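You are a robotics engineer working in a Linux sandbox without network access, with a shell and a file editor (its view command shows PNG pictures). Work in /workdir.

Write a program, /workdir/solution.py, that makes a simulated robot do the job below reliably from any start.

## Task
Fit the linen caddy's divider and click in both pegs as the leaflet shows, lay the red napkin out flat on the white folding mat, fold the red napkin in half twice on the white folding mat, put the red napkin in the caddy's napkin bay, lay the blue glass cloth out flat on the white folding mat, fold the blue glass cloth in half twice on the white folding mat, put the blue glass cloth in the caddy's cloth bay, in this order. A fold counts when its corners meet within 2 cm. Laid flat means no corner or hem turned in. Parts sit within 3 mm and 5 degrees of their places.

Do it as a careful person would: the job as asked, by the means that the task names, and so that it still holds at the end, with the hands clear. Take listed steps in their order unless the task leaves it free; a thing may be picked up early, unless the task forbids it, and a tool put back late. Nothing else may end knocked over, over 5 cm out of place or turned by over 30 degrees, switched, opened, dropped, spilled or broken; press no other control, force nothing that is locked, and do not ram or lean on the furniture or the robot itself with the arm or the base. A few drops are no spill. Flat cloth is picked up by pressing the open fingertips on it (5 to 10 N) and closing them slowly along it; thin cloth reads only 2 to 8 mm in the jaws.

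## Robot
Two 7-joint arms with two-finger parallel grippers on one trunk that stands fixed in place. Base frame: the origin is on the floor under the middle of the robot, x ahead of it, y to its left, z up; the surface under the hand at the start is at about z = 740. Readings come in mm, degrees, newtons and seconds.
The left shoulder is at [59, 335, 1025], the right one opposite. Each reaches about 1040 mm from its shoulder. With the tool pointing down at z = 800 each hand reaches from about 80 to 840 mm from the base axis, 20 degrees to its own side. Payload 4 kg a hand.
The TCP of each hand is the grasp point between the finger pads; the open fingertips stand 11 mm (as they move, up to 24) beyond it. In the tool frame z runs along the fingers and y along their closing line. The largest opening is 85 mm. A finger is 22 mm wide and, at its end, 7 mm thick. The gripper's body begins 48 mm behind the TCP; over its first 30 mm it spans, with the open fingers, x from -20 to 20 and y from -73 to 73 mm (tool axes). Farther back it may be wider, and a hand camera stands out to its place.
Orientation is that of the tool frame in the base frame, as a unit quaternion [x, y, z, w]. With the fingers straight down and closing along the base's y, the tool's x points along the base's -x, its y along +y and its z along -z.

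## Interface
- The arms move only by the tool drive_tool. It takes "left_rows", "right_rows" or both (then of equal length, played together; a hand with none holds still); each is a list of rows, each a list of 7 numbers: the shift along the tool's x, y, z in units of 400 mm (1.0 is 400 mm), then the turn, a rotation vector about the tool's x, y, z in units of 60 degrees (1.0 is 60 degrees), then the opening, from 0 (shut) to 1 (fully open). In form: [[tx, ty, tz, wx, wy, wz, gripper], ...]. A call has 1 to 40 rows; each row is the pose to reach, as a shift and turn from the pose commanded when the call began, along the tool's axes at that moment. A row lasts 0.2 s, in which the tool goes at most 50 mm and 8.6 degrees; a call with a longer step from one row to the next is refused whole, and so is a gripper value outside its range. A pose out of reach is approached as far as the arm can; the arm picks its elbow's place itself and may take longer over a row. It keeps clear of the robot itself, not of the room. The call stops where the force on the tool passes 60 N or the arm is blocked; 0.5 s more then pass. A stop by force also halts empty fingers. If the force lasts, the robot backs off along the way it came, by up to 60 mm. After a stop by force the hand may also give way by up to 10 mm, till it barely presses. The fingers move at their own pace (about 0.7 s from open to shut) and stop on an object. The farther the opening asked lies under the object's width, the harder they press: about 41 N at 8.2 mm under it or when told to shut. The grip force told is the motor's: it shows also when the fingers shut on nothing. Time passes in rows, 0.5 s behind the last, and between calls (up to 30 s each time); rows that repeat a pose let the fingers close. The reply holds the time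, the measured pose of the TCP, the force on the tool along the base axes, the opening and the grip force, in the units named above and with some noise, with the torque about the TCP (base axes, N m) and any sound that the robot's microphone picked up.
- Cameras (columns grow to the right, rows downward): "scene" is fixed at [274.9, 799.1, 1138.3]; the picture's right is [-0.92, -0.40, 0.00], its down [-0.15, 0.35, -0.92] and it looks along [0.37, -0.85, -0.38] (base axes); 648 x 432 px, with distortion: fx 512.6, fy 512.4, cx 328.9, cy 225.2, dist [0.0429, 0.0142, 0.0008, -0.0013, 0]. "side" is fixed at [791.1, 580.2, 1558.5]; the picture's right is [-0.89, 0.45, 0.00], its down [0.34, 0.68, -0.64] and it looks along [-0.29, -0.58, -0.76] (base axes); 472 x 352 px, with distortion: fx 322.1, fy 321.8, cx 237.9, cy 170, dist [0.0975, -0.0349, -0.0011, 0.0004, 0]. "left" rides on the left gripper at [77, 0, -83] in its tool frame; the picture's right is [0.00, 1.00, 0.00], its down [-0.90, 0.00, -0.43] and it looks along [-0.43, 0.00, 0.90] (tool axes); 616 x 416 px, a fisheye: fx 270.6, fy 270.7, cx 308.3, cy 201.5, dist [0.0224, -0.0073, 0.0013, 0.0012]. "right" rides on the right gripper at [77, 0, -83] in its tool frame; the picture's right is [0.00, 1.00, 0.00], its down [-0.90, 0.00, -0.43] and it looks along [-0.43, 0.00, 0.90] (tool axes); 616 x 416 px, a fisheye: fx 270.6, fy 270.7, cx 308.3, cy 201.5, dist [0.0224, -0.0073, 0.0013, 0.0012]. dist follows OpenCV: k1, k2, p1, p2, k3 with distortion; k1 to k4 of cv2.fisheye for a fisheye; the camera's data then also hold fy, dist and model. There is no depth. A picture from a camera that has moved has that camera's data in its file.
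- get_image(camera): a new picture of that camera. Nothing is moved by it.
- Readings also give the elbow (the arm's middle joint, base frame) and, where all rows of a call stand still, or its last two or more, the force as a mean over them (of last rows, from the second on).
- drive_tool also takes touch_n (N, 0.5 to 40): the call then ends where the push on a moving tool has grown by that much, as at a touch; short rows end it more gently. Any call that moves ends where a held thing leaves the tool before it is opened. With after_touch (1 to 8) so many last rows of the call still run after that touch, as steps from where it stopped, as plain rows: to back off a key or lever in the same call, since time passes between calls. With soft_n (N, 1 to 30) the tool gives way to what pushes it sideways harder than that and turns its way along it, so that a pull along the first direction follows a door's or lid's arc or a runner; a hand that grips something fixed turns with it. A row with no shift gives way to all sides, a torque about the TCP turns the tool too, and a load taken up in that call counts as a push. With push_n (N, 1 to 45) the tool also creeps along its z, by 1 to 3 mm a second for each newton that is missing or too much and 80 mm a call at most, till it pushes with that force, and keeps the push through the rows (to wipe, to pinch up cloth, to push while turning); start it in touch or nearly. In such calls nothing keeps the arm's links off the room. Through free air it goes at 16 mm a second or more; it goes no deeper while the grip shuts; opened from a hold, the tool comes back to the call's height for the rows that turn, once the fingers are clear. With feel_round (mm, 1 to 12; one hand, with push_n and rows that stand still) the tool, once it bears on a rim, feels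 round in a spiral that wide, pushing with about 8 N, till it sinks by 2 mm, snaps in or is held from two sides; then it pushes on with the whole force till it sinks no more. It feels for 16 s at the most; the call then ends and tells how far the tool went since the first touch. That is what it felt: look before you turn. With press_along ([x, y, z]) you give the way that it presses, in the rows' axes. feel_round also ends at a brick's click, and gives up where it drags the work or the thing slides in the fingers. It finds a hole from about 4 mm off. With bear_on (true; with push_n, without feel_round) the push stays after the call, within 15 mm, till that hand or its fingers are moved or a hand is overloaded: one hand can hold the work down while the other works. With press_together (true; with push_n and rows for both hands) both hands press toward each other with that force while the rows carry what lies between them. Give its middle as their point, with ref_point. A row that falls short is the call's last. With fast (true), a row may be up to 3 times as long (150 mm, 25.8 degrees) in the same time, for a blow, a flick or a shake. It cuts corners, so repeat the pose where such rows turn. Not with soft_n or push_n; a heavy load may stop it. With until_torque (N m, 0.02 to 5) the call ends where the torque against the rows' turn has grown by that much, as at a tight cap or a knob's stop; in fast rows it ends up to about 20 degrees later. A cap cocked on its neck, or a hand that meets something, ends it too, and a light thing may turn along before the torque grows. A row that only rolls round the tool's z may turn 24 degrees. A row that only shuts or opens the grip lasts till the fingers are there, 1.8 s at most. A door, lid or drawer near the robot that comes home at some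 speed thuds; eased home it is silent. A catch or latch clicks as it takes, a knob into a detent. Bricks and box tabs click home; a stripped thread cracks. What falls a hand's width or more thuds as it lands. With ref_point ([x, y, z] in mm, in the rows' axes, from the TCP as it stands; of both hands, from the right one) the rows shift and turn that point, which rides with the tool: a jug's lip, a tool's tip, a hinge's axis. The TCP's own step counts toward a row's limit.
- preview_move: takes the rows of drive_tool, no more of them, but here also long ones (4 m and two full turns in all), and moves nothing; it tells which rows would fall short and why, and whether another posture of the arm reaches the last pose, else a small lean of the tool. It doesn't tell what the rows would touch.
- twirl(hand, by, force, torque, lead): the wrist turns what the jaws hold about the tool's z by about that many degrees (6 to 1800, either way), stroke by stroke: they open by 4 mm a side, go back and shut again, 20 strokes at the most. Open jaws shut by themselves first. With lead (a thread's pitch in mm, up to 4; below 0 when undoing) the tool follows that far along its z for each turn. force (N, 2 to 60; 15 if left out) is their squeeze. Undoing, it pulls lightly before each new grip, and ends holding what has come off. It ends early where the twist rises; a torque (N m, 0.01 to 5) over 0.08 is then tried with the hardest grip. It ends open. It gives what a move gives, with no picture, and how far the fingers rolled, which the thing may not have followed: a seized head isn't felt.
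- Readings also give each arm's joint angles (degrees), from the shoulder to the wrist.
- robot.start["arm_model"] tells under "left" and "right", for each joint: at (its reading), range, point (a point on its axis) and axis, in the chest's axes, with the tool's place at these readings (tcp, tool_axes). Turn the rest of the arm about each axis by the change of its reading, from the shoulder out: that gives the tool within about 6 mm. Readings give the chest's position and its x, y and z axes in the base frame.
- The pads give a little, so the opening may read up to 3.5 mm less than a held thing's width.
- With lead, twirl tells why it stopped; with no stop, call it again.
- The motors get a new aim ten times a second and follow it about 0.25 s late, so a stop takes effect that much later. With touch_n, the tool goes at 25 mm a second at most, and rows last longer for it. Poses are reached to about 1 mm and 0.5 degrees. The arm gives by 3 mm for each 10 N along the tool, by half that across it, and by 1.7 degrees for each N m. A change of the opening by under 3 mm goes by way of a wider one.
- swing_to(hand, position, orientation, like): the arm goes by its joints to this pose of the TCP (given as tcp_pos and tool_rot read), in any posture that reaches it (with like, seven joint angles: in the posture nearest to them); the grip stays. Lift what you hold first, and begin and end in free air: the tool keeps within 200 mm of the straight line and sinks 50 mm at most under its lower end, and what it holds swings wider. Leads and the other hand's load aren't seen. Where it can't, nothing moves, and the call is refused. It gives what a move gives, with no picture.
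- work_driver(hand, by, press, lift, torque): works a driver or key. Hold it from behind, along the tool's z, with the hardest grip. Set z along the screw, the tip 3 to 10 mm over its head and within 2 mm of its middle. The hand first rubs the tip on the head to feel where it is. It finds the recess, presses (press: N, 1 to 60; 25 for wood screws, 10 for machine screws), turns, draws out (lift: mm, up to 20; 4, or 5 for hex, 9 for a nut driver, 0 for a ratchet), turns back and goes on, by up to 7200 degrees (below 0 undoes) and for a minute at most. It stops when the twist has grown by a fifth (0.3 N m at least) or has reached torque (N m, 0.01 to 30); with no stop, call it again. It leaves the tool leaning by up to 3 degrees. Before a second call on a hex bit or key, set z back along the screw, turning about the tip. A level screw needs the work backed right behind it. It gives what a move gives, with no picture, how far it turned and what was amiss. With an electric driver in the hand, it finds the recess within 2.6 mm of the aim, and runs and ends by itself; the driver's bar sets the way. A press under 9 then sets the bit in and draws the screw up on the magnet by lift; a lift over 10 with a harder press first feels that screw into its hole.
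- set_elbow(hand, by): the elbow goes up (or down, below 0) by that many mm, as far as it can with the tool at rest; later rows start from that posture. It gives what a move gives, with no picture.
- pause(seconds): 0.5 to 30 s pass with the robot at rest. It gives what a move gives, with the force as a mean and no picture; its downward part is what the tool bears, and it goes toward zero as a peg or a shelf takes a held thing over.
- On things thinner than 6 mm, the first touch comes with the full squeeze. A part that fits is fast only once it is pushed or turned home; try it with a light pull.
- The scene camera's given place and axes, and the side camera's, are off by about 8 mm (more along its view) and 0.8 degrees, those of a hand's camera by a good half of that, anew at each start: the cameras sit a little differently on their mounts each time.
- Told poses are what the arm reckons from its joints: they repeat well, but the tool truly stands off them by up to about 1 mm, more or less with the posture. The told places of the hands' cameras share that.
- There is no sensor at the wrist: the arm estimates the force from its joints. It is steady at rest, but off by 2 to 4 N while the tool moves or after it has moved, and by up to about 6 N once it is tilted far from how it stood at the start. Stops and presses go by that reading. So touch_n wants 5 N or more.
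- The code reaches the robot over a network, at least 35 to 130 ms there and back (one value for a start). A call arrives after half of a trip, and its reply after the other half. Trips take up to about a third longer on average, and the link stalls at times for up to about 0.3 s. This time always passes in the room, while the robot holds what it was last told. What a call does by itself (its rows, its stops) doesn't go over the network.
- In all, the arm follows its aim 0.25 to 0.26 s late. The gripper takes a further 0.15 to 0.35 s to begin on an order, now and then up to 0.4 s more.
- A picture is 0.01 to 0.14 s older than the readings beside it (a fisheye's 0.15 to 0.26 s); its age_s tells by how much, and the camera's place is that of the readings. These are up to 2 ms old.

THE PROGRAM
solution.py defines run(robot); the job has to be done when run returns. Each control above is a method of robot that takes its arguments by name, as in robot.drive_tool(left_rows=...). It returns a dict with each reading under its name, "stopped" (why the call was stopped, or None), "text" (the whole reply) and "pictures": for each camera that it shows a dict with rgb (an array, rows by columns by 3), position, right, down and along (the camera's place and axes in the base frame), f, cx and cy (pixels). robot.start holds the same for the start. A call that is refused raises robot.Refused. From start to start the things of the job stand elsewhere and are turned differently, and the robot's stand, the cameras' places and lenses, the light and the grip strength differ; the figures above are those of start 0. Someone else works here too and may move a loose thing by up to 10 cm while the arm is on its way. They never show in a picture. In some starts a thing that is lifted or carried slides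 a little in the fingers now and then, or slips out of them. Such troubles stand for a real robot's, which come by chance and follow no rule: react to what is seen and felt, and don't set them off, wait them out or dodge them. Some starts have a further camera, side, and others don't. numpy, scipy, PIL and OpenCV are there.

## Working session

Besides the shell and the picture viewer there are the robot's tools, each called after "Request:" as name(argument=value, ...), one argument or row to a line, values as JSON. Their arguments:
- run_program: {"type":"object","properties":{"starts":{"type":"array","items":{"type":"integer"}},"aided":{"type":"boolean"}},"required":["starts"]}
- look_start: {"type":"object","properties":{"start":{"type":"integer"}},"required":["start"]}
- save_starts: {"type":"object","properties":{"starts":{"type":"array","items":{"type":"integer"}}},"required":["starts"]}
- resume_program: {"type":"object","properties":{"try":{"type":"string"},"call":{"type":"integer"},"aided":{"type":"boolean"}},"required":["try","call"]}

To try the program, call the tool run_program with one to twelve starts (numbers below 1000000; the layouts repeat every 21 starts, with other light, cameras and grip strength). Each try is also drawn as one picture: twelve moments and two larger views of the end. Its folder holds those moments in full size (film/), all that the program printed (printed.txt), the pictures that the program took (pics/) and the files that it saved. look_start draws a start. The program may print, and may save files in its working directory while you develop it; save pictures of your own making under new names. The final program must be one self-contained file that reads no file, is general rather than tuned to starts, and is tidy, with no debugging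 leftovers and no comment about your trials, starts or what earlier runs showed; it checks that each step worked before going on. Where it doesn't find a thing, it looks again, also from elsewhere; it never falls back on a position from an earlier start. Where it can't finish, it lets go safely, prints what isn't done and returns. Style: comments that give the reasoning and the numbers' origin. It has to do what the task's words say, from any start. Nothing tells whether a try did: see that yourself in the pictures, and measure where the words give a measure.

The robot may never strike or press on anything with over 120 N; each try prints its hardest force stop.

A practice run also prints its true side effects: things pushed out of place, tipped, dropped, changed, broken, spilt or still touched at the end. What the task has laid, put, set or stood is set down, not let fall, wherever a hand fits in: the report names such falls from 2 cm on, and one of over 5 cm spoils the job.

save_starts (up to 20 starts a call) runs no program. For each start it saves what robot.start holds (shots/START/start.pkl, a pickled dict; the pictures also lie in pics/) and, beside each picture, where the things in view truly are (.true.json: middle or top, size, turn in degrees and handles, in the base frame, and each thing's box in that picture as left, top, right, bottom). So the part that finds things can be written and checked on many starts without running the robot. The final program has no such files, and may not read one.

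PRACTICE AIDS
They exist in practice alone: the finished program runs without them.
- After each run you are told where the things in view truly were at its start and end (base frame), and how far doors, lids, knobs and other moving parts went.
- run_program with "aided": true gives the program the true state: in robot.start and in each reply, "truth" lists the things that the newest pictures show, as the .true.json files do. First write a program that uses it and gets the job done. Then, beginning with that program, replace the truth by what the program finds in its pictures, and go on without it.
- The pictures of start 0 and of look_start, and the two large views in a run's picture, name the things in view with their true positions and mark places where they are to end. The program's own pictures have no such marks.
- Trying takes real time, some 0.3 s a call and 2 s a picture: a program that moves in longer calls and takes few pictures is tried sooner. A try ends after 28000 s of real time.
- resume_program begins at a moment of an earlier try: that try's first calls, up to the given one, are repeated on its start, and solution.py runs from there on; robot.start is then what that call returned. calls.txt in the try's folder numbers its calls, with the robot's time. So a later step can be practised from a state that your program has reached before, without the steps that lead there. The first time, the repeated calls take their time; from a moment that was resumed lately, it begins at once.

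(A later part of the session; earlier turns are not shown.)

```bash
cd /workdir; cat src/30_eyes.py src/40_find.py src/50_bench.py
```

```text
# ---------------------------------------------------------------- pictures

TABLE = 740.0  # height of the work surface, as the robot's description gives it


def camera_axes(cam):
    return np.array([cam['right'], cam['down'], cam['along']], float).T


def remounted(cam, error):
    """A picture's camera after a shift (mm) and a turn (degrees) in its own axes."""
    axes = camera_axes(cam)
    turned = axes @ Rotation.from_rotvec(np.radians(error[3:])).as_matrix()
    return dict(cam, position=cam['position'] + axes @ error[:3],
                right=turned[:, 0], down=turned[:, 1], along=turned[:, 2])


def free_pixels(cam, place, axes, opening):
    """The pixels of a hand's picture that lie inside the lens circle and show no gripper."""
    rows, columns = np.indices(cam['rgb'].shape[:2])
    free = (np.hypot(columns - cam['cx'], rows - cam['cy']) < 1.08 * cam['f']).astype(np.uint8)
    # Cross-sections (half width, inner y, outer y, z) of a finger and of the body, 2 mm too large.
    gap, tip = opening / 2, 26 - 13 * (opening / Robot.FULL) ** 3
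    pad = [(13, gap - 2, gap + 10, tip), (14, gap - 2, gap + 12, tip - 40)]
    links = [(19, gap - 4, gap + 24, tip - 40), (20, 0, 48 + gap / 2, -62)]
    body = [(39, 0, 48, -62), (42, 0, 76, -85)]
    for side in (1, -1):
        for part in (pad, links, body):
            ends = np.array([[(x, side * y, z) for x in (-half, half) for y in np.linspace(inner, outer, 5)]
                             for half, inner, outer, z in part])
            points = np.concatenate([ends[0] + (ends[1] - ends[0]) * s for s in np.linspace(0, 1, 5)])
            cv2.fillConvexPoly(free, cv2.convexHull(project(cam, points @ axes.T + place).astype(np.int32)), 0)
    return free


class TopView:
    """A picture redrawn as seen from straight above, true to scale on the level z."""

    def __init__(self, cam, centre, half, z, scale=1.0):
        self.cam, self.scale, self.z = cam, scale, z
        self.origin = np.array(centre[:2], float) - half
        steps = np.arange(0, 2 * half, scale)
        self.grid = np.stack(np.meshgrid(self.origin[0] + steps, self.origin[1] + steps, [z], indexing='ij'), -1)[:, :, 0]
        pixels = project(cam, self.grid).astype(np.float32)
        self.rgb = cv2.remap(cam['rgb'], pixels, None, cv2.INTER_LINEAR)
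        self.seen = cv2.remap(cam['free'], pixels, None, cv2.INTER_NEAREST) > 0

    def points(self, cells):
        """Base-frame points of cells given as OpenCV gives them (column, row)."""
        flat = self.origin + np.asarray(cells, float)[..., ::-1] * self.scale
        return np.concatenate([flat, np.full_like(flat[..., :1], self.z)], -1)

    def sample(self, values, points):
        cells = (np.asarray(points, float)[..., :2] - self.origin) / self.scale
        return ndimage.map_coordinates(values.astype(np.float32), np.moveaxis(cells, -1, 0), order=1, mode='nearest')


def mount_error(pictures, centre):
    """How a hand camera sits off its told place, from pictures of one scene out of several poses.

    The rays to a feature from two poses must meet."""
    sift, found = cv2.SIFT_create(contrastThreshold=0.012), []
    for cam in pictures:
        view = TopView(cam, centre, 450, TABLE + 10, 1.2)
        marks, looks = sift.detectAndCompute(cv2.cvtColor(view.rgb, cv2.COLOR_RGB2GRAY),
                                             ndimage.binary_erosion(view.seen, iterations=8).astype(np.uint8))
        if len(marks) > 1:
            found.append((cam, view.points([mark.pt for mark in marks]), looks))
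    pairs = []
    for (one, here, looks), (other, there, others) in itertools.combinations(found, 2):
        # Things on the table are under 60 mm high, so a true match is never far off in the top view.
        nearby = (np.linalg.norm(here[:, None] - there, axis=2) < 45).astype(np.uint8)
        matches = [m[0] for m in cv2.BFMatcher().knnMatch(looks, others, k=2, mask=nearby)
                   if len(m) == 2 and m[0].distance < min(0.75 * m[1].distance, 250)]
        if matches:
            pairs.append((one, project(one, here[[m.queryIdx for m in matches]]),
                          other, project(other, there[[m.trainIdx for m in matches]])))

    def misses(error):
        """By how many pixels each pair of rays fails to meet."""
        out = [np.zeros(0)]
        for one, here, other, there in pairs:
            one, other = remounted(one, error), remounted(other, error)
            a, b, base = rays(one, here), rays(other, there), unit(other['position'] - one['position'])
            out.append(one['f'] * np.cross(a, b) @ base / np.sqrt((np.cross(base, a) ** 2 + np.cross(base, b) ** 2).sum(1)))
        return np.concatenate(out)

    usual = np.array([4, 4, 7, 0.4, 0.4, 0.4])  # the description's figures for a hand camera
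    error = np.zeros(6)
    for limit in (10, 4, 2, 1.2):
        good = np.abs(misses(error)) < limit
        error = optimize.least_squares(lambda e: np.r_[misses(e)[good] / 0.4, e / usual], error, loss='soft_l1').x
    return error


def shaded(cam, tint):
    """Add maps that run from 0 to 1 for the colours of the job; they are NaN where nothing is seen.

    They rest on colour ratios, which shadows leave alone. Against the mat's white, log(r/g) and
    log(b/g) are about (0.17, -0.25) for wood, (0.8, 0) for the red things and (-0.4, 0.4) for the
    blue ones; the divider is neutral and half as bright as the mat."""
    rgb = cv2.GaussianBlur(cam['rgb'].astype(np.float32), (0, 0), 0.7) / tint + 6
    r, b = np.log(rgb[..., 0] / rgb[..., 1]), np.log(rgb[..., 2] / rgb[..., 1])
    light = rgb.max(2)
    neutral = np.clip(1.3 - np.hypot(r, b) / 0.2, 0, 1)
    sample = (cam['free'] > 0) & (neutral > 0.8) & (cam['rgb'].max(2) < 245)
    light /= max(np.percentile(light[sample], 80) if sample.any() else 0, np.median(light[cam['free'] > 0]))
    maps = {'red': (r + np.minimum(b, 0)) / 0.45, 'blue': np.minimum(2 * b, b - r) / 0.45, 'light': light / 2,
            'white': np.minimum(neutral, (light - 0.3) / 0.25),
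            'grey': np.minimum(neutral, np.minimum((0.75 - light) / 0.2, (light - 0.1) / 0.1))}
    return dict(cam, **{name: np.where(cam['free'] > 0, np.clip(values, 0, 1), np.nan).astype(np.float32)
                        for name, values in maps.items()})


def shown(cam, name, points):
    """One of the maps of shaded() at points of the base frame."""
    return ndimage.map_coordinates(cam[name], np.moveaxis(project(cam, points)[..., ::-1], -1, 0), order=1, cval=np.nan)


class Eyes:
    """The hand cameras, corrected for how they sit on their mounts and for their colour casts."""

    def __init__(self, bot):
        self.bot = bot
        self.error = {h: np.zeros(6) for h in HANDS}
        self.tint = {h: np.ones(3, np.float32) for h in HANDS}
        self.album = {h: [self.noted(h, bot.state['pictures'][h])] if h in bot.state['pictures'] else [] for h in HANDS}

    def noted(self, hand, cam):
        cam = {key: np.array(value) if isinstance(value, list) else value for key, value in cam.items()}
        return dict(cam, hand=hand, gripper=(self.bot.place(hand), self.bot.axes(hand), self.bot.opening(hand)))

    def masked(self, cam):
        return dict(cam, free=free_pixels(remounted(cam, self.error[cam['hand']]), *cam['gripper']))

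    def corrected(self, cam):
        return shaded(remounted(self.masked(cam), self.error[cam['hand']]), self.tint[cam['hand']])

    def learn_mount(self, hand, centre):
        self.error[hand] = mount_error([self.masked(cam) for cam in self.album[hand]], centre)
        print('mount', hand, self.error[hand].round(2))  #DEV

    def learn_tint(self, hand, mat):
        """The mat is white, so its colour in the pictures is the camera's cast."""
        points = mat + grid(np.arange(-120, 121, 12), np.arange(-120, 121, 12), 0)
        colours = []
        for cam in map(self.corrected, self.album[hand]):
            columns, rows = project(cam, points[shown(cam, 'white', points) > 0.3]).astype(int).T
            colours.append(cam['rgb'][rows, columns])
        colours = np.concatenate(colours)
        if len(colours) > 50:
            tint = np.median(colours / colours.mean(1, keepdims=True), 0)
            self.tint[hand] = tint.astype(np.float32)

    def look(self, hand, learn=None):
        """A new picture. With `learn` (the place looked at) it also serves to refine the mount."""
        cam = self.noted(hand, self.bot.picture(hand))
        if learn is not None and len(self.album[hand]) < 8:
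            self.album[hand].append(cam)
            self.learn_mount(hand, learn)
        return self.corrected(cam)

    def view(self, hand, target, height, yaws=None, back=0.0, learn=False):
        """Go where the target can be seen, and look. Two rows of rest outlast the picture's age."""
        self.bot.travel({hand: self.bot.viewing(hand, target, height, yaws, back)}, rest=2)
        return self.look(hand, target if learn else None)


# ---------------------------------------------------------------- finding rigid things
# A pose is (x, y, z, yaw, pitch, roll). All sizes were measured on the things themselves.

MAT_TOP = TABLE + 2
MAT_HALF = np.array([172.0, 175.0])
CADDY_FLOOR, CADDY_RIM = TABLE + 4, TABLE + 40
SOCKET_ALONG, SOCKET_ASIDE = 100.0, 110.7  # from the middle of the divider's slot
BAY_ALONG = 98.0
HOLDER_TOP = TABLE + 14
DIVIDER_OUTLINE = [(-94, -25), (94, -25), (94, 11), (30, 25), (-30, 25), (-94, 11)]
PEG_CIRCLES = np.array([(14, 11), (9, 11), (-6, 9), (-14, 4)], float)  # height and radius: cap, body, stem
PEG_LYING = 82.0  # on the rims of its cap and body a peg lies 8 degrees off level


def pose_axes(poses):
    return Rotation.from_euler('ZYX', np.asarray(poses)[..., 3:], degrees=True).as_matrix()


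def slab(outline, thickness, spacing):
    """A flat shape in its x-z plane, as a function from eye points to its silhouette and outward ways."""
    corners = np.insert(np.array(outline, float), 1, 0, axis=1)
    edges = np.roll(corners, -1, 0) - corners
    counts = np.ceil(np.linalg.norm(edges, axis=1) / spacing).astype(int)
    points = np.concatenate([c + e * (np.arange(n)[:, None] + 0.5) / n for c, e, n in zip(corners, edges, counts)])
    along = np.repeat(unit(edges), counts, 0)
    normal = np.array([0.0, 1.0, 0.0])

    def silhouette(eyes):
        outward = unit(np.cross(along, eyes[:, None] - points)) * -np.sign(eyes[:, None, 1:2])
        return points + np.sign(outward[..., 1:2]) * normal * thickness / 2, outward
    return silhouette


def peg_silhouette(eyes):
    """Like a slab's function: the peg's outermost point for each of 20 ways across the line of sight."""
    side = unit(np.cross(eyes, UP + 1e-6))[:, None]
    angles = (np.arange(20)[:, None] + 0.5) * np.pi / 10
    outward = np.cos(angles) * side + np.sin(angles) * np.cross(unit(eyes)[:, None], side)
    level = outward * [1, 1, 0]
    circle = PEG_CIRCLES[(np.stack([outward[..., 2], np.linalg.norm(level, axis=2)], -1) @ PEG_CIRCLES.T).argmax(2)]
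    return circle[..., :1] * UP + circle[..., 1:] * unit(level), outward


MAT_SHAPE = slab(MAT_HALF * [(-1, -1), (1, -1), (1, 1), (-1, 1)], 0, 30)
DIVIDER_SHAPE = slab(DIVIDER_OUTLINE, 4, 12)


def contrast(shape, pictures, colour, poses, gap):
    """For each pose, how much more of a colour lies `gap` mm inside the silhouette than outside it."""
    poses = np.atleast_2d(poses)
    axes, steps = pose_axes(poses), []
    for cam in pictures:
        points, outward = shape(np.einsum('hij,hi->hj', axes, cam['position'] - poses[:, :3]))
        inner, outer = (shown(cam, colour, poses[:, None, :3] + (points + s * outward) @ axes.transpose(0, 2, 1))
                        for s in (-gap, gap))
        steps.append(inner - outer)
    steps = np.concatenate(steps, 1)
    # A silhouette that is mostly hidden or out of view must not pass as a good one.
    return np.nansum(steps, 1) / np.maximum(np.isfinite(steps).sum(1), 0.7 * steps.shape[1] / len(pictures) ** 0.5)


def fitted(shape, pictures, colour, seeds, spread, keep=1):
    """The pose of best contrast and that contrast, by an ever narrower random search from the best seeds."""
    seeds, rng, fits = np.array(seeds, float), np.random.default_rng(0), []
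    scores = np.concatenate([contrast(shape, pictures, colour, part, 6)
                             for part in np.array_split(seeds, len(seeds) // 4000 + 1)])
    for pose in seeds[np.argsort(-scores)[:keep]]:
        width = np.array(spread, float)
        for gap in np.geomspace(6, 1.5, 12):
            trials = pose + width * rng.standard_normal((160, 6))
            best = trials[np.argsort(-contrast(shape, pictures, colour, trials, gap))[:16]]
            pose, width = best.mean(0), 0.65 * best.std(0) + 0.35 * width
        fits.append((pose, contrast(shape, pictures, colour, pose, 2.5)[0]))
    return max(fits, key=lambda fit: fit[1])


def find_mat(pictures):
    seeds = grid(np.arange(300, 760, 10), np.arange(-350, 200, 10), MAT_TOP, np.arange(-24, 25, 6), 0, 90)
    pose, score = fitted(MAT_SHAPE, pictures, 'white', seeds, (6, 6, 0, 3, 0, 0), keep=3)
    print('mat', pose.round(1), round(score, 2))  #DEV
    return pose if score > 0.3 else None


def spots(cam, colour, centre, half, z, radius, hollow):
    """Places where a round patch of a colour (`hollow`: one with a dark hole) shows on a level, best first."""
    places = TopView(cam, centre, half, z, 1.0).grid
    values, light = np.nan_to_num(shown(cam, colour, places)), np.nan_to_num(shown(cam, 'light', places))

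    def ring(image, inner, outer):
        distance = np.hypot(*np.indices((51, 51)) - 25)
        weights = (np.clip(outer - distance + 0.5, 0, 1) - np.clip(inner - distance + 0.5, 0, 1) * (inner > 0)).astype(np.float32)
        return cv2.filter2D(image, -1, weights / weights.sum())
    if hollow:
        score = ring(values, radius + 2, radius + 5) ** 2 * (1 - ring(light, 0, radius) / (ring(light, radius, radius + 4) + 0.01))
    else:
        score = ring(values, 0, radius) - ring(values, radius + 8, radius + 14)
    found = []
    for row, column in np.argwhere((score == ndimage.maximum_filter(score, 21)) & (score > 0.2))[:200]:
        weights = np.clip(score - 0.8 * score[row, column], 0, None)[max(row - 5, 0):row + 6, max(column - 5, 0):column + 6]
        near = places[max(row - 5, 0):row + 6, max(column - 5, 0):column + 6]
        found.append((float(score[row, column]), np.tensordot(weights / weights.sum(), near, 2)))
    return sorted(found, key=lambda spot: -spot[0])[:12]


class Caddy:
    """The caddy's frame, from its red and blue socket. x runs from red to blue, y toward the sockets."""

    def __init__(self, red, blue):
        self.x = unit(at(blue - red, 0))
        self.y = np.cross(UP, self.x)
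        self.middle = at((red + blue) / 2 - SOCKET_ASIDE * self.y, CADDY_FLOOR)

    def socket(self, colour):
        return at(self.middle + SOCKET_ASIDE * self.y + self.x * SOCKET_ALONG * (1 if colour == 'blue' else -1), CADDY_RIM)

    def bay(self, colour):
        """Napkins go beside the red socket and cloths beside the blue one, as the floor's lettering says."""
        return self.middle + self.x * BAY_ALONG * (1 if colour == 'blue' else -1)

    def local(self, points):
        return (np.asarray(points) - self.middle) @ np.array([self.x, self.y, UP]).T

    def obstacles(self):
        corners = [self.middle + 194.5 * a * self.x + 97.5 * b * self.y for a, b in ((-1, -1), (1, -1), (1, 1), (-1, 1))]
        return [(corners[k - 1], corners[k], 2, CADDY_RIM) for k in range(4)] + [
            (self.middle - 94 * self.y, self.middle + 94 * self.y, 3, CADDY_FLOOR + 50)] + [
            (self.socket(colour), self.socket(colour), 15, CADDY_RIM + 20) for colour in ('red', 'blue')]


def find_caddy(pictures, centre, half, pegged=()):
    """The best red and blue pair at the sockets' spacing. Open sockets show a hole, pegged ones a cap."""
    pairs = []
    for cam in pictures:
        found = [spots(cam, colour, centre, half, *((CADDY_RIM + 12, 11, False) if colour in pegged else (CADDY_RIM, 4.5, True)))
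                 for colour in ('red', 'blue')]
        for (one, red), (other, blue) in itertools.product(*found):
            miss = abs(np.linalg.norm((blue - red)[:2]) - 2 * SOCKET_ALONG)
            if miss < (12 if pegged else 6):
                pairs.append((min(one, other) - miss / 50, red, blue))
    if not pairs:
        return None
    score, red, blue = max(pairs, key=lambda pair: pair[0])
    print('sockets', round(score, 2), red.round(1), blue.round(1), len(pairs))  #DEV
    return Caddy(red, blue)


def find_divider(pictures, centre, half):
    """The divider standing on its holder, somewhere around a point."""
    steps = np.arange(-half, half + 1, 7)
    seeds = grid(centre[0] + steps, centre[1] + steps, HOLDER_TOP + 25, np.arange(58, 123, 8), 0, 0)
    pose, score = fitted(DIVIDER_SHAPE, pictures, 'grey', seeds, (5, 5, 0, 4, 0, 0), keep=4)
    print('divider', pose.round(1), round(score, 2))  #DEV
    return pose if score > 0.3 else None


def fit_peg(pictures, colour, point, floor=MAT_TOP - 1):
    """A peg near a point: on its stem, on its cap or on its side. Standing wins a near tie."""
    rise = 3.0 if len(pictures) > 1 else 0.0
    fits = [fitted(peg_silhouette, pictures, colour, grid(point[0] + np.arange(-12, 13, 4), point[1] + np.arange(-12, 13, 4),
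                                                          floor + height, yaws, pitch, 0), (3, 3, rise, swing, 0, 0), keep)
            for height, pitch, yaws, swing, keep in ((14, 0, 0, 0, 1), (14, 180, 0, 0, 1),
                                                     (9.7, PEG_LYING, np.arange(0, 360, 30), 15, 3))]
    print('  peg', colour, [(f[0][:5].round().tolist(), round(f[1], 2)) for f in fits])  #DEV
    return max(fits, key=lambda fit: fit[1] + 0.03 * (fit[0][4] == 0))


def find_peg(pictures, colour, centre, half, caddy):
    """The loose peg of a colour. Print, sockets and cloth don't keep a peg's silhouette from all sides."""
    def crowded(place):
        around = place + np.array([radius * heading(a) for radius in (30, 40) for a in range(0, 360, 15)])
        return np.median([np.mean(shown(cam, colour, around) > 0.5) for cam in pictures
                          if shown(cam, colour, place[None])[0] > 0.5] or [1]) > 0.15

    places = []
    for _, place in sorted((spot for cam in pictures for spot in spots(cam, colour, centre, half, TABLE + 17, 9, False)),
                           key=lambda spot: -spot[0]):
        if all(np.linalg.norm((place - other)[:2]) > 22 for other in places + [caddy.socket(colour)]) and not crowded(place):
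            places.append(place)
    fits = [fit_peg(pictures, colour, place) for place in places[:4]]
    pose, score = max(fits, key=lambda fit: fit[1], default=(None, 0))
    return pose if score > 0.45 else None


# ---------------------------------------------------------------- the workplace

class Bench:
    """The robot, its cameras and what is known of the table."""

    def __init__(self, robot):
        self.bot = Robot(robot)
        self.eyes = Eyes(self.bot)
        self.mat = None  # the middle of its top
        self.mat_axes = None
        self.caddy = None
        self.pegged = []  # the colours of the pegs that are in
        self.holder = []  # as obstacles
        self.overview = []

    def survey(self):
        """Look over the table from three sides with each hand: it shows the things and calibrates the cameras."""
        bot, eyes = self.bot, self.eyes
        posts = {'left': np.array([480.0, 200, 1010]), 'right': np.array([480.0, -230, 1010])}
        for hand in HANDS:
            # The arms may start wound up; a swing brings each into the elbow-up posture.
            if not bot.swing(hand, posts[hand], tool(0, 15)):
                bot.travel({hand: (posts[hand], tool(0, 15), None)})
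        bot.go({h: [(None, None, 0)] for h in HANDS}, rest=3)
        bot.empty = {h: bot.opening(h) for h in HANDS}
        print('empty', bot.empty)  #DEV
        for yaw, lean in ((80, 40), (-80, 40), (0, 15)):
            bot.go({h: [(posts[h], tool(yaw, lean), bot.FULL)] for h in HANDS}, rest=2)
            for hand in HANDS:
                eyes.album[hand].append(eyes.noted(hand, bot.picture(hand)))
        for hand in HANDS:
            eyes.learn_mount(hand, posts[hand])
        taken = eyes.album['left'][-3:] + eyes.album['right'][-3:]
        mat = find_mat([eyes.corrected(cam) for cam in taken[1:4] + taken[5:]])
        if mat is None:
            raise Setback('the mat is not to be seen')
        self.mat, self.mat_axes = mat[:3], turn(UP, mat[3])
        for hand in HANDS:
            eyes.learn_tint(hand, self.mat)
        self.overview = [eyes.corrected(cam) for cam in taken]
        self.caddy = find_caddy(self.overview, self.mat + [0, 200, 0], 450)
        if self.caddy is None:
            self.search_caddy()

    def alone(self, hand):
        """Park the other hand."""
        other = HANDS[hand == 'left']
        if np.linalg.norm(self.bot.place(other) - self.bot.parked(other)[0]) > 20:
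            self.bot.travel({other: self.bot.parked(other)})

    def search_caddy(self):
        self.alone('left')
        for along, aside in ((0, 380), (200, 380), (-120, 380), (0, 200)):
            target = self.mat + [along, aside, 0]
            self.caddy = find_caddy([self.eyes.view('left', target, 330)], target, 350, self.pegged)
            if self.caddy:
                return
        raise Setback("the caddy's sockets are not to be seen")

    def measure_caddy(self):
        """Look straight down on the sockets. Returns the picture."""
        for _ in range(2):
            target = (self.caddy.socket('red') + self.caddy.socket('blue')) / 2
            cam = self.eyes.view('left', target, 220, yaws=bearing(self.caddy.x) + np.array([90, -90]), learn=True)
            found = find_caddy([cam], target, 250, self.pegged)
            if found:
                self.caddy = found
                return cam
            self.search_caddy()
        raise Setback("the caddy's sockets are not to be seen")

    def obstacles(self):
        return self.caddy.obstacles() + self.holder

    def on_mat(self, x, y, z=MAT_TOP):
        return at(self.mat + self.mat_axes @ [x, y, 0], z)

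    def floor(self, point):
        """The height of what a thing at this place lies on."""
        if np.all(np.abs(self.caddy.local(point)[:2]) < [194, 97]):
            return CADDY_FLOOR
        return MAT_TOP if np.all(np.abs((point - self.mat) @ self.mat_axes)[:2] < MAT_HALF) else TABLE
```

```bash
cd /workdir; cat src/70_outline.py src/75_hands.py
```

```text
# ---------------------------------------------------------------- seeing cloth

CLOTH_SIDES = {'red': np.array([290.0, 290.0]), 'blue': np.array([263.0, 303.0])}  # measured lying flat

Vertex = collections.namedtuple('Vertex', 'index point inward angle')


class Outline:
    """A cloth's outline from above: points 2 mm apart, counter-clockwise."""

    def __init__(self, rim, whole):
        self.whole = whole
        flat = rim[:, :2].astype(np.float32)
        if cv2.contourArea(flat, oriented=True) < 0:
            rim = rim[::-1]
        run = np.r_[0, np.cumsum(length(np.diff(rim, axis=0, append=rim[:1])))]
        self.rim = np.stack([np.interp(np.arange(0, run[-1], 2), run[:-1], values, period=run[-1]) for values in rim.T], -1)
        self.area = cv2.contourArea(flat)
        box = cv2.boxPoints(cv2.minAreaRect(flat))
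        self.box = np.insert(box if cv2.contourArea(box, oriented=True) > 0 else box[::-1], 2, rim[0, 2], axis=1).astype(float)
        self.middle = self.box.mean(0)

    def vertices(self):
        """The convex bends of the outline, judged over 24 mm each way."""
        before, after = (np.roll(self.rim, shift, 0) - self.rim for shift in (12, -12))
        angles = np.where(np.cross(after, before)[:, 2] > 0, angle(before, after), 180)
        return [Vertex(k, self.rim[k], unit(unit(before[k]) + unit(after[k])), angles[k])
                for k in np.flatnonzero((angles == ndimage.minimum_filter1d(angles, 21, mode='wrap')) & (angles < 150))]

    def stretch(self, first, last):
        return np.roll(self.rim, -first, 0)[:(last - first) % len(self.rim) + 1]

    def waviness(self, first, last):
        """How far the outline between two of its points strays from the straight line."""
        part = self.stretch(first, last)
        return length(np.cross(part - part[0], unit(part[-1] - part[0]))).max()

    def corners(self):
        """The four corners of a flat cloth, and how far short of each it ends.

        A corner is where its two hems would meet. Hems bow by 10 mm, so each is followed only near
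        the corner, yet beyond the 25 mm that a pinched tip spoils."""
        def meeting(one, other):
            lines = []
            for part in (one, other):
                dx, dy, x, y = cv2.fitLine(part[:, :2].astype(np.float32), cv2.DIST_HUBER, 2, 0.01, 0.01).ravel()
                lines.append((dy, -dx, dx * y - dy * x))
            meet = np.cross(*lines)
            return at(meet / (meet[2] + 1e-9), self.box[0, 2])

        found = []
        for corner in self.box:
            rim = np.roll(self.rim, -int(length(self.rim - corner).argmin()), 0)
            point = meeting(rim[14:48], rim[-48:-14])
            found.append(point if length(point - corner) < 45 and angle(rim[40] - rim[14], rim[-40] - rim[-14]) < 115 else corner)
        return np.array(found), np.array([length(self.rim - corner).min() for corner in found])

    def nearest(self, point):
        return int(length(self.rim - point).argmin())


def outline_in(cam, colour, centre, allowed, z=MAT_TOP + 2):
    """The largest patch of a colour where `allowed` holds, or None if it is too small for a cloth."""
    view = TopView(cam, centre, 330, z)
    patch = ((np.nan_to_num(shown(cam, colour, view.grid)) > 0.5) & allowed(view.grid)).astype(np.uint8)
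    # The glass cloth's white stripes are 6 mm wide.
    patch = cv2.morphologyEx(patch, cv2.MORPH_CLOSE, cv2.getStructuringElement(cv2.MORPH_ELLIPSE, (13, 13)))
    patch = cv2.morphologyEx(patch, cv2.MORPH_OPEN, np.ones((3, 3)))
    rim = max(cv2.findContours(patch, cv2.RETR_EXTERNAL, cv2.CHAIN_APPROX_NONE)[0], key=cv2.contourArea, default=None)
    if rim is None or cv2.contourArea(rim) < 4000:
        return None
    columns, rows = rim[:, 0].T
    whole = ndimage.binary_erosion(view.seen, iterations=4)[rows, columns].all()
    return Outline(ndimage.gaussian_filter1d(view.points(rim[:, 0]), 1.5, axis=0, mode='wrap'), whole)


def see_cloth(bench, colour, around):
    """The cloth's outline from straight above. It is sought around a point first, then all over the table."""
    bot = bench.bot

    def on_table(points):
        # The floor tiles, which are red too, show beyond the table's edge, 25 mm before the mat.
        x, y, _ = np.moveaxis((points - bench.mat) @ bench.mat_axes, -1, 0)
        for p in MASKS: x = np.where(length((points - p)[..., :2]) < 22, 999, x)  #DEV
        return (x > -MAT_HALF[0] - 22) & (x < 330) & (bench.caddy.local(points)[..., 1] < 95)

    for target in [around] + [bench.on_mat(x, y) for x, y in ((0, -350), (0, 0), (30, 290), (50, -620))]:
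        for _ in range(3):
            hand = 'right' if target[1] < 130 else 'left'
            other = HANDS[hand == 'left']
            bot.travel({hand: bot.viewing(hand, target, 410), other: bot.parked(other)}, rest=2)
            cam = bench.eyes.look(hand)
            outline = outline_in(cam, colour, target, on_table)
            sketch(bench, colour, cam, outline, target)  #DEV
            if outline is None:
                break
            if outline.whole and length((outline.middle - target)[:2]) < 130:
                return outline
            target = outline.middle
        else:
            return outline
    raise Setback('the %s cloth is not to be seen' % colour)


# ---------------------------------------------------------------- handling cloth

# A point of a hand's course. `tips` are places for the fingertips' lowest point, all with the same
# tool axes. The fingers close along `way`. `pitch` puts the wrist ahead along the way and `roll` to
# the left of it; each degree that reach takes from the pitch costs `firm`.
Station = collections.namedtuple('Station', 'tips way pitch firm opening roll', defaults=(0, 0))
# A pinch: the outer finger lands `outside` an edge and the inner one `width` mm farther `inward`.
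# Of that width the outer finger covers `sweep`. It is lower by `drop`, which lets it scrape the mat.
Grip = collections.namedtuple('Grip', 'edge inward width outside sweep drop')

WIPE = 38.0
LEANS = np.arange(-44, 45, 4.0)


def edge_grip(bench, edge, inward, width, outside=6, drop=2.2):
    """A pinch on the cloth's edge. Up to 33 mm wide it takes the bare tip of a corner and does it no
    harm; a wider one holds better, but it doubles the cloth and leaves a kink.

    The inner finger holds the cloth still and the outer one sweeps, but only as far as the mat's
    edge if it lands beside the mat: it would catch on that step."""
    steps = np.arange(0, width + 1, 2.0)
    ends = edge + (steps[:, None, None] - outside) * inward + np.outer([-11, 11], np.cross(UP, inward))
    inside = (MAT_HALF - np.abs((ends - bench.mat) @ bench.mat_axes)[..., :2]).min(2).max(1)
    catches = inside[0] < 2 and inside.max() > -2
    return Grip(edge, inward, width, outside, steps[np.argmax(inside > -4)] if catches else width, drop)


def anchor(grip):
    """Where the fingers meet."""
    return grip.edge + (grip.sweep - grip.outside) * grip.inward


def pinch_station(bench, grip):
    outer, inner = (grip.edge + (along - grip.outside) * grip.inward for along in (0, grip.width))
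    drop = grip.drop + bench.floor(inner) - bench.floor(outer)
    return Station([at((outer + inner) / 2, bench.floor(outer))], grip.inward, -np.degrees(drop / grip.width), 4, grip.width)


def release_station(tips, way, pitch=15, wipe=WIPE):
    """Pinched cloth stands upright in the jaws; pitched ahead, it falls forward when they open."""
    return Station([tips, tips + wipe * way], way, pitch, 0.6, 16)


def hand_options(bench, hand, course, facing, liked):
    """For each lean about the closing line that the hand may grip with: its cost and the poses along a course.

    `liked` is the lean of a grip that is already made. A pinch that is still to make has to be about
    upright, since a leaning fingertip scrapes the mat with one corner only."""
    arm, every = bench.bot.arm[hand], np.arange(len(LEANS))
    gripping = LEANS if liked is None else np.full(len(LEANS), liked)
    total, chosen, wound = 0.3 * np.abs(gripping) + 0.08 * gripping ** 2 if liked is None else 0 * LEANS, [], None
    for tips, way, pitch, firm, opening, roll in course:
        # Only in free air may the hand roll otherwise than wished.
        changes, rolls = grid(np.arange(-60, 61, 5) if firm < 1 else np.arange(-4, 5, 2),
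                              roll + np.arange(-45, 46, 15) if firm < 0.3 else [roll]).T
        axes = turn(np.cross(UP, way), pitch + changes) @ tool(bearing(way) + 90 * facing, LEANS[:, None] - facing * rolls)
        offsets = -TIP * axes[..., 2] + (np.abs(axes[..., 2, :2]) @ [11, opening / 2 + 4])[..., None] * UP
        cost = firm * np.abs(changes) + 0.12 * np.abs(rolls - roll)
        for point in tips:
            cost = cost + np.interp(arm.slack(point + offsets, axes), (-300, 6, 60), (900, 1, 0))
            if point[2] < CADDY_FLOOR + 70:
                cost = cost + 8 * np.maximum(4 - clearance(point + offsets, axes, opening, bench.obstacles()), 0)
        # A change of lean twists the cloth in the jaws, and the last joint can't pass from one of its ends to the other.
        twist = np.abs(LEANS - gripping[:, None])[..., None]
        cost = cost + (1e3 * twist if firm >= 1 else firm * (0.2 * twist + 0.012 * twist ** 2))
        last_joint = arm.wrist(tips[0] + offsets, axes)[3]
        if wound is not None:
            cost = cost + np.maximum(np.abs(last_joint - wound[:, None, None]) - 100, 0)
        if not chosen and liked is not None:
            cost = cost + 1e3 * (every[:, None] != every)[..., None]
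        best = np.unravel_index(cost.reshape(len(LEANS), -1).argmin(1), last_joint.shape)
        total, wound = total + cost[(every, *best)], last_joint[best]
        chosen.append([(tips[0] + offset, rot, None) for offset, rot in zip(offsets[best], axes[best])])
    return list(zip(total, zip(*chosen)))


def plan(bench, courses, facings=None, leans=None):
    """The cheapest poses along one or two hands' courses that keep the arms apart, and their cost.

    A facing is 1 for the camera left of the way and -1 for right."""
    options = [sorted((option for facing in ((1, -1) if facings is None else facings[hand])
                       for option in hand_options(bench, hand, course, facing, leans[hand] if leans else None)),
                      key=lambda option: option[0])[:20] for hand, course in courses.items()]
    for choice in sorted(itertools.product(*options), key=lambda choice: sum(cost for cost, _ in choice)):
        poses = {hand: list(option[1]) for hand, option in zip(courses, choice)}
        if len(poses) == 1 or all(bench.bot.gap(*pair) > 28 for pair in zip(poses['left'], poses['right'])):
            return sum(cost for cost, _ in choice), poses
    return np.inf, None


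def lean_of(axes):
    return np.degrees(np.arcsin(axes[2, 0]))


def facing_of(axes, way):
    return 1 if np.cross(way, axes[:, 0])[2] > 0 else -1


def facing_away(grips):
    """Facings that keep two hands' cameras on their outer sides."""
    middle = np.mean([anchor(grip) for grip in grips.values()], 0)
    return {h: (1 if np.cross(grip.inward, anchor(grip) - middle)[2] > 0 else -1,) for h, grip in grips.items()}


def hover(bench, grips, poses):
    """Go above the first poses of the courses, and tell whether the robot finds all of them in reach."""
    bot = bench.bot
    for hand in set(HANDS) - set(grips):
        bench.alone(HANDS[hand == 'left'])
    bot.travel({h: (poses[h][0][0] + 35 * UP, poses[h][0][1], grip.width) for h, grip in grips.items()}, rest=2)
    joints(bench, 'hover')  #DEV
    return bot.reaches(poses)


def first_in_reach(bench, options):
    """Hover for the cheapest of (cost, grips, poses, ...) that the robot can carry out, and return it."""
    for option in sorted(options, key=lambda option: option[0])[:4]:
        if option[0] < 150 and hover(bench, *option[1:3]):
            return option
    raise Setback('the arms would not reach')


def pinch(bench, grips, poses, tries=3):
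    """Press the open fingertips down and close them slowly, then lift a little to see that they hold."""
    bot = bench.bot
    for attempt in range(tries):
        # A miss has pushed the edge in, so the next try is wider on that side.
        widths = {h: min(grip.width + P['wider'] * attempt, bot.FULL) for h, grip in grips.items()}
        sweeps = {h: (2 * grip.sweep / grip.width - 1) * grip.inward for h, grip in grips.items()}
        bot.go({h: [(poses[h][0][0] + 0.4 * (widths[h] - grip.width) * sweeps[h] + rise * UP, poses[h][0][1], widths[h])
                    for rise in (22, 22, 22, 4)[0 if attempt else 2:]] for h, grip in grips.items()}, step=30, rest=1)
        for _ in range(3):
            # A row that only shuts would last till the fingers are there, hence the 0.3 mm to and fro.
            widths = {h: bot.opening(h) for h in grips}
            shares = np.r_[0, 0, np.linspace(0, 1, 3 + int(max(widths.values()) / 5)), 1]
            if not bot.drive({h: [(bot.place(h) + 0.42 * widths[h] * share * sweeps[h] + 0.3 * (k % 2) * grip.inward,
                                   bot.axes(h), widths[h] * (1 - share)) for k, share in enumerate(shares)]
                              for h, grip in grips.items()}, push_n=7)['stopped']:
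                break
        first = [bot.opening(h) for h in grips]  #DEV
        bot.drive({h: [(bot.place(h) + rise * UP + rise / 2 * sweeps[h], bot.axes(h), 0) for rise in (7, 14, 14)] for h in grips})
        print('  pinched', [(h[0], 'W%d' % widths[h], g.drop, 'lean%d' % lean_of(bot.axes(h)), o, bot.opening(h)) for (h, g), o in zip(grips.items(), first)], in_jaws(bench, grips))  #DEV
        grips = {h: grip for h, grip in grips.items() if not bot.holding(h)}
        if not grips:
            return
    raise Setback('the fingers missed the cloth')


def room_ahead(bench, place, axes, opening, way, wanted):
    """How much of a wanted way a hand can go before it comes within 3 mm of the caddy or the holder."""
    steps = np.arange(0, wanted + 1, 2.0)
    blocked = clearance(place + steps[:, None] * way, axes, opening, bench.obstacles()) < 3
    return steps[max(blocked.argmax() - 1, 0)] if blocked.any() else wanted


def release(bench, ways, wipe=WIPE):
    """Open while moving on, so that the rear finger stays behind the cloth and then strokes it down."""
    bot = bench.bot
    starts = {h: bot.place(h) for h in ways}
    room = {h: room_ahead(bench, starts[h], bot.axes(h), 16, way, wipe) for h, way in ways.items()}
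    bot.drive({h: [(starts[h] + min(ahead, room[h]) * way, bot.axes(h), 16) for ahead in (0, 1, 3, 5, 6, 6)] for h, way in ways.items()})
    bot.go({h: [(starts[h] + room[h] * way + rise * UP, None, None) for rise in (0, 30)] for h, way in ways.items()}, step=12)


def stroke(bench, strokes):
    """Sweep shut fingertips along just over the cloth; they turn down what stands up or is turned in on top.

    `strokes` gives each hand's start and end for the fingertips' lowest point."""
    bot, ways = bench.bot, {}
    for hand, (start, end) in strokes.items():
        axes, way = bot.arm[hand].eased([start, end], bot.axes(hand), TIP), unit(end - start)
        place = start - TIP * axes[:, 2] + np.abs(axes[2, :2]) @ [11, 7] * UP
        last = place + room_ahead(bench, place, axes, 0, way, length(end - start)) * way
        ways[hand] = [(point, axes, 0) for point in (place + 30 * UP, place + 20 * UP, place, last, last + 30 * UP)]
    bot.go({h: way[:3] for h, way in ways.items()}, step=25, rest=1)
    bot.go({h: way[3:] for h, way in ways.items()}, step=12)


def stroke_once(bench, start, end):
    """A stroke by whichever hand is better placed."""
    course = [Station([start, end], unit(end - start), 0, 0.5)]
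    _, poses = min((plan(bench, {hand: course}, leans={hand: 0}) for hand in HANDS), key=lambda option: option[0])
    (hand, ((place, axes, _),)), = poses.items()
    bench.bot.travel({hand: (place + 30 * UP, axes, 0), HANDS[hand == 'left']: bench.bot.parked(HANDS[hand == 'left'])})
    stroke(bench, {hand: (start, end)})


def drag(bench, hand):
    """Let the cloth hang from one hand and lay it out toward the right, so that a corner trails on the mat."""
    bot = bench.bot
    start, end = bench.on_mat(10, 135), bench.on_mat(P['drag_x'], -215)
    way = unit(end - start)
    # The longest hang is the diagonal, 420 mm.
    course = [Station([start + (end - start) * share + rise * UP], way, 10, 0.1)
              for share, rise in ((0, 420), (0.05, 330), (0.45, 150), (0.86, 45))]
    poses = plan(bench, {hand: course + [release_station(end + 6 * UP, way, 25)]}, leans={hand: 0})[1][hand]
    bot.travel({hand: poses[0]}, rest=2, level=1020)
    bot.go({hand: poses[1:]}, step=35)
    head = bot.tips(hand)
    release(bench, {hand: way})
    return head, way


def put_down(bench):
    """After a setback: lay down whatever cloth is still held, and lift the hands clear."""
    bot = bench.bot
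    high = [h for h in HANDS if bot.holding(h) and bot.tips(h)[2] > CADDY_RIM][-1:]
    free = [h for h in HANDS if h not in high]
    bot.go({h: [(None, None, max(bot.asked[h], 30))] * 2 for h in free})
    bot.travel({h: bot.parked(h) for h in free})
    for hand in high:
        drag(bench, hand)
```

```bash
cd /workdir; cat src/80_cloth.py
```

```text
# ---------------------------------------------------------------- laying flat

SIDE = {'left': 1, 'right': -1}
STROKE_LEVEL = MAT_TOP + 3.5  # just over one layer


def lifting_courses(bench, grips):
    """From two pinches straight up, then round and over until the cloth hangs across the mat."""
    tips = {h: anchor(grip) - 4 * grip.inward for h, grip in grips.items()}
    line, middle = tips['left'] - tips['right'], (tips['left'] + tips['right']) / 2
    swing, courses = wrap(bearing(bench.mat_axes[:, 1]) - bearing(line)), {}
    for hand, grip in grips.items():
        # The closing line turns the short way until it is square to the line between the hands.
        square = unit(np.cross(line, UP))
        ahead = 1 if square @ grip.inward > 0 else -1
        courses[hand] = [pinch_station(bench, grip), Station([at(tips[hand], MAT_TOP + 90)], grip.inward, 0, 0.19)] + [
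            Station([at(middle + moved * (bench.mat - middle) + SIDE[hand] * turn(UP, swung * swing) @ line / 2, MAT_TOP + rise)],
                    ahead * turn(UP, swung * swing) @ square, 0, 0.1, 0, 28 * SIDE[hand] * ahead)
            for moved, swung, rise in ((0.3, 0, 200), (0.7, 0.2, 290), (1, 0.6, 320), (1, 1, 320))]
    return courses


def flip_side(grips):
    """1 if the cloth turns over when it is laid away from the robot, -1 if toward it.

    A pinch doubles a tip that lies flat. If the cloth is turned over, that tip ends up on top,
    where a stroke opens it."""
    line = grips['left'].edge - grips['right'].edge
    return np.sign(sum(np.cross(grip.inward, line)[2] for grip in grips.values()))


def pair_plan(bench, grips):
    """Which hand takes which of two grips: cost, grips and poses by hand."""
    best = np.inf, None, None
    for one, other in (grips, grips[::-1]):
        line, taken = one.edge - other.edge, {'left': one, 'right': other}
        # From a pinch at the cloth's side the hands swing round the way that takes the cloth's body ahead.
        if unit(line) @ bench.mat_axes[:, 1] > (-0.4 if flip_side(taken) > 0 else 0.5):
            # Cameras that face each other need 230 mm between the hands.
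            cost, poses = plan(bench, lifting_courses(bench, taken), None if length(line) > 280 else facing_away(taken))
            if cost < best[0]:
                best = cost, taken, poses
    return best


def stretch(bench, longest):
    """Move the hands apart until the cloth between them is taut. Returns their span."""
    bot, across, zero = bench.bot, bench.mat_axes[:, 1], None
    while True:
        span = length(bot.tips('left') - bot.tips('right')) + 10
        bot.go({h: [(bot.place(h) + SIDE[h] * 5 * across, None, None)] for h in HANDS})
        pull = (bot.force('right') - bot.force('left')) @ across / 2
        # The force reading shifts by a few newtons whenever the arms start to move, so the first step sets its zero.
        zero = pull if zero is None else zero
        print(' %.0f:%.1f' % (span, pull - zero), end='')  #DEV
        if not all(bot.holding(h) for h in HANDS):
            raise Setback('the cloth slid from the fingers')
        if pull - zero > 3 or span > longest:
            return span - 1.2 * (pull - zero) - 2


def curtain(end, way, span, hang):
    """Courses that lay a curtain down along a way. The hem touches first, and from then on it is dragged."""
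    courses = {}
    for hand in HANDS:
        outward = SIDE[hand] * np.cross(UP, way) * np.sign(way[0])
        side, last = np.sign(np.cross(way, outward)[2]), end + span / 2 * outward
        # A corner is let go along its diagonal and well pitched, else its tip keeps standing up.
        courses[hand] = [Station([last - back * way + rise * UP], way, 12, 0.1, 0, 28 * side) for back, rise in (
            (hang + 40, hang + 30), (hang + 22, hang - 5), (hang - 45, hang - 50), (110, 100))] + [
            Station([last - 45 * way + 30 * UP], turn(UP, 30 * side) @ way, 28, 0.25),
            release_station(last + 4 * UP, turn(UP, 45 * side) @ way, 28, wipe=10)]
    return courses


def spread(bench, grips, poses, size, odds):
    """Lift the cloth by two pinches, pull it taut between them and lay it out on the mat."""
    bot = bench.bot
    x, y, _ = bench.mat_axes.T
    pinch(bench, grips, poses)
    leans = {h: lean_of(bot.axes(h)) for h in HANDS}
    # A bare tip reads 2.1 mm at the most, a doubled one 3.5 mm.
    doubled = max(bot.opening(h) for h in HANDS) > 2.2
    held = sum(np.interp(bot.opening(h), (1.7, 2.4), (3, 18)) for h in HANDS)
    odds = {h: odds[h] if bot.opening(h) < 4.5 else min(odds[h], 0.5) for h in HANDS}
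    bot.go({h: poses[h][1:] for h in HANDS}, step=40, rest=1)
    span = stretch(bench, length(size))
    bot.picture('scene'); cloth_probe(bench, 'hanging span %.0f' % span)  #DEV
    misses = np.abs(span + held - size)
    print('  held %.0f misses' % held, misses)  #DEV
    # The left hand stays 145 mm from the mat's middle at most, which leaves room beside the caddy.
    if misses.min() < 28:
        hang = size[1 - misses.argmin()] - held / 2
        ahead, aside = (hang - held / 2) / 2, min(0, 145 - (span + held) / 2)
    elif span > size.max():
        hang, ahead, aside = 230, 90, 135 - span / 2
    else:
        # The hem below the likelier corner comes to lie near the mat's middle.
        hang, ahead, aside = size.max(), 130, min((odds['right'] - odds['left']) * span / 3, 115 - span / 2)
    options = []
    for sign in (1, -1):
        courses = curtain(bench.mat + sign * ahead * x + aside * y, sign * x, span, hang)
        cost, poses = plan(bench, courses, {h: (facing_of(bot.axes(h), sign * x),) for h in HANDS}, leans)
        options.append((cost + (30 if doubled else -10) * (sign != flip_side(grips)), sign * x, poses, {h: courses[h][-1] for h in HANDS}))
    print('  lays', [(round(bearing(o[1])), np.round(o[0]).item()) for o in options], 'flip to', flip_side(grips))  #DEV
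    for cost, way, poses, ends in sorted(options, key=lambda option: option[0]):
        if cost < 200 and bot.reaches(poses):
            break
    else:
        raise Setback('the arms would not reach')
    bot.go({h: poses[h][:1] for h in HANDS}, step=35, rest=3)
    bot.go({h: poses[h][1:] for h in HANDS}, step=30)
    heads = [(bot.tips(h), 0.95 if misses.min() < 12 else odds[h]) for h in HANDS]
    cloth_probe(bench, 'down ' + in_jaws(bench, HANDS)); joints(bench)  #DEV
    release(bench, {h: end.way for h, end in ends.items()}, wipe=10)
    return heads, way


def corner_odds(outline, trail):
    """The outline's vertices with the chance that each is a corner of the cloth.

    A crease meets a hem at 90 degrees or more, so a sharper vertex is a corner unless a pinch made
    it. What trails last behind the hands hung lowest, and that is always a corner."""
    vertices, odds = outline.vertices(), []
    for vertex in vertices:
        chance = np.interp(vertex.angle, (95, 115, 150), (0.8, 0.3, 0.05))
        if trail is not None:
            heads, way = trail
            if vertex.point @ way < (outline.rim @ way).min() + 12:
                chance = max(chance, np.interp(vertex.angle, (110, 150), (0.95, 0.5)))
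            for head, was in heads:
                if length((vertex.point - head)[:2]) < 45:
                    chance = was * np.interp(vertex.angle, (115, 150), (1, 0.5))
        odds.append(chance)
    return vertices, odds


def promising_pairs(outline, size, trail):
    """Pairs of vertices for the two hands, as (promise, vertices, their odds of being corners)."""
    pairs = []
    for (a, p), (b, q) in itertools.combinations(zip(*corner_odds(outline, trail)), 2):
        apart = length(a.point - b.point)
        if apart < 105:
            continue
        match = np.interp(min(np.abs(apart + 4 - size)), (14, 35), (1, 0))
        straight = min(outline.waviness(a.index, b.index), outline.waviness(b.index, a.index)) < 16
        # Two neighbouring corners end the search. A corner and a point of its hem bring a neighbour to light.
        neighbours = 0 if apart > size.max() + 20 else 0.35 + 0.4 * match + 0.25 * match * straight
        ending = max(p * q, 0.5 * match * max(p, q)) * neighbours
        opening = max(p, q) * (0.2 + 0.2 * straight + 0.1 * min(apart / 200, 1)) * (apart < size.max() + 20)
        # Taking the same two points again would change little.
        again = trail is not None and all(any(length((v.point - head)[:2]) < 50 for head, _ in trail[0]) for v in (a, b))
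        pairs.append(((ending + (1 - ending) * opening) * (0.25 if again else 1), (a, b), (p, q)))
    return pairs


def vertex_grip(bench, vertex, chance, veer):
    """A fold springs out of the narrow pinch that suits a corner."""
    if chance < 0.55:
        return edge_grip(bench, vertex.point, turn(UP, veer) @ vertex.inward, 52)
    return edge_grip(bench, vertex.point, turn(UP, veer) @ vertex.inward, P['tipW'], 9, P['tipdrop'])


def drag_by_an_edge(bench, outline, trail, missed):
    """Drag the cloth over the mat by its likeliest corner."""
    options = []
    for vertex, chance in zip(*corner_odds(outline, trail)):
        for hand, veer in itertools.product(HANDS, (0, -30, 30)):
            grip = vertex_grip(bench, vertex, chance, veer)
            cost, poses = plan(bench, {hand: [pinch_station(bench, grip)]})
            cost += 0.1 * abs(veer) + 25 * (hand == 'left') + 40 * (1 - chance)
            options.append((cost + 30 * sum(length(vertex.point - point) < 25 for point in missed), {hand: grip}, poses, chance))
    _, grips, poses, chance = first_in_reach(bench, options)
    mark(bench, 'drag', list(grips.values()), [chance])  #DEV
    missed += [grip.edge for grip in grips.values()]
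    pinch(bench, grips, poses)
    head, way = drag(bench, *grips)
    return [(head, chance)], way


def sides_to_flip(outline, corners, raised):
    """Like promising_pairs(), for a cloth that lies nearly flat.

    A tip that stands up is pinched without harm and comes out flat, while it would be dragged
    under if it trailed. So the side with such tips is the one to take."""
    vertices = []
    for corner in corners:
        inward = unit(corners.mean(0) - corner)
        near = outline.rim[length(np.cross(outline.rim - corner, inward)) < 11]
        vertices.append(Vertex(0, corner + ((near - corner) @ inward).min() * inward, inward, 90))
    standing = [any(length((corner - point)[:2]) < 60 for point in raised) for corner in corners]
    return [(0.7 + 0.15 * (standing[k - 1] + standing[k]), (vertices[k - 1], vertices[k]), (0.95, 0.95)) for k in range(4)]


def spread_once(bench, outline, size, pairs, trail, missed):
    """The most promising move that the arms can make. Returns where the hands let go, and their way.

    `missed` lists the points where a move has failed since the cloth last changed."""
    best = -np.inf, None
    pairs = [(promise * 0.6 ** sum(length(v.point - point) < 25 for v in pair for point in missed), pair, odds)
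             for promise, pair, odds in pairs if length((outline.middle - bench.mat)[:2]) < 200]
    for promise, pair, odds in sorted(pairs, key=lambda pair: -pair[0])[:6]:
        for veers in [(0, 0)] + list(itertools.product((25, -25), repeat=2)):
            if promise - 0.05 * any(veers) <= max(best[0], 0.12):
                break
            grips = [vertex_grip(bench, *choice) for choice in zip(pair, odds, veers)]
            cost, taken, poses = pair_plan(bench, grips)
            merit = promise - 0.05 * any(veers) - max(cost - 25, 0) / 150
            if cost < 80 and merit > best[0]:
                best = merit, (taken, poses, size, dict(zip(HANDS, odds if taken['left'] is grips[0] else odds[::-1])))
    if best[1] is None:
        return drag_by_an_edge(bench, outline, trail, missed)
    mark(bench, 'pair %.2f' % best[0], list(best[1][0].values()), list(best[1][3].values()))  #DEV
    missed += [grip.edge for grip in best[1][0].values()]
    if not hover(bench, *best[1][:2]):
        raise Setback('the arms would not reach')
    return spread(bench, *best[1])


def flatness(outline, size):
    """None unless the cloth lies open; else its corners, how far short of each it ends, and whether its hems lie well."""
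    if outline.area < 0.85 * size.prod():
        return None
    corners, gaps = outline.corners()
    ends = [outline.nearest(corner) for corner in corners]
    waves = max(outline.waviness(ends[k - 1], ends[k]) for k in range(4))
    sides = length(corners - np.roll(corners, 1, 0))
    short = min((np.tile(wanted, 2) - sides for wanted in (size, size[::-1])), key=lambda short: np.abs(short).sum()).max()
    print('  flat? gaps', gaps, 'waves %.0f short %.0f area %.2f' % (waves, short, outline.area / size.prod()))  #DEV
    if gaps.max() > 45 or waves > 35 or short > 45:
        return None
    # A hem that is turned in takes 20 mm or more from the outline, and a blunt corner some of that too.
    return corners, gaps, max(waves - 4, short) < 16 + max(gaps.max() - 10, 0) and outline.area > 0.955 * size.prod()


def lay_flat(bench, colour, around):
    """Returns the flat cloth's outline."""
    size, trail, missed, raised, strokes = CLOTH_SIDES[colour], None, [], [], 0
    for _ in range(ROUNDS):
        outline = see_cloth(bench, colour, around)
        around = outline.middle
        corners, gaps, smooth = flatness(outline, size) or (None, None, False)
        # A tip that stands upright falls 9 mm short of its corner, one that is turned in 12 mm or more.
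        blunt = smooth and gaps.max() > (10.5 if strokes else 7)
        if smooth and not blunt and np.all(np.abs((corners - bench.mat) @ bench.mat_axes)[:, :2] < MAT_HALF + 10):
            return outline
        if bench.bot.state['time_s'] > P['until']: break  #DEV
        try:
            if blunt and strokes < 2:
                strokes += 1
                for corner, gap in zip(corners, gaps):
                    if gap > 7:
                        outward = unit(corner - corners.mean(0))
                        print(' STROKE', (corner - bench.mat)[:2], gap)  #DEV
                        stroke_once(bench, *(at(corner + along * outward, STROKE_LEVEL) for along in (-2 * gap - 25, 15)))
                        raised.append(corner)
            else:
                pairs = promising_pairs(outline, size, trail) if corners is None else sides_to_flip(outline, corners, raised)
                trail = spread_once(bench, outline, size, pairs, trail, missed)
                # Tips that were taken standing lie flat now.
                raised = []
                around, missed, strokes = bench.mat, [], 0
        except Setback as trouble:
            print('Laying out the %s cloth: %s.' % (colour, trouble))
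            if any(bench.bot.tips(h)[2] > CADDY_RIM + 30 and bench.bot.asked[h] == 0 for h in HANDS):
                trail, missed, around = None, [], bench.mat
            put_down(bench)
    raise Setback("the %s cloth won't lie flat" % colour)
```

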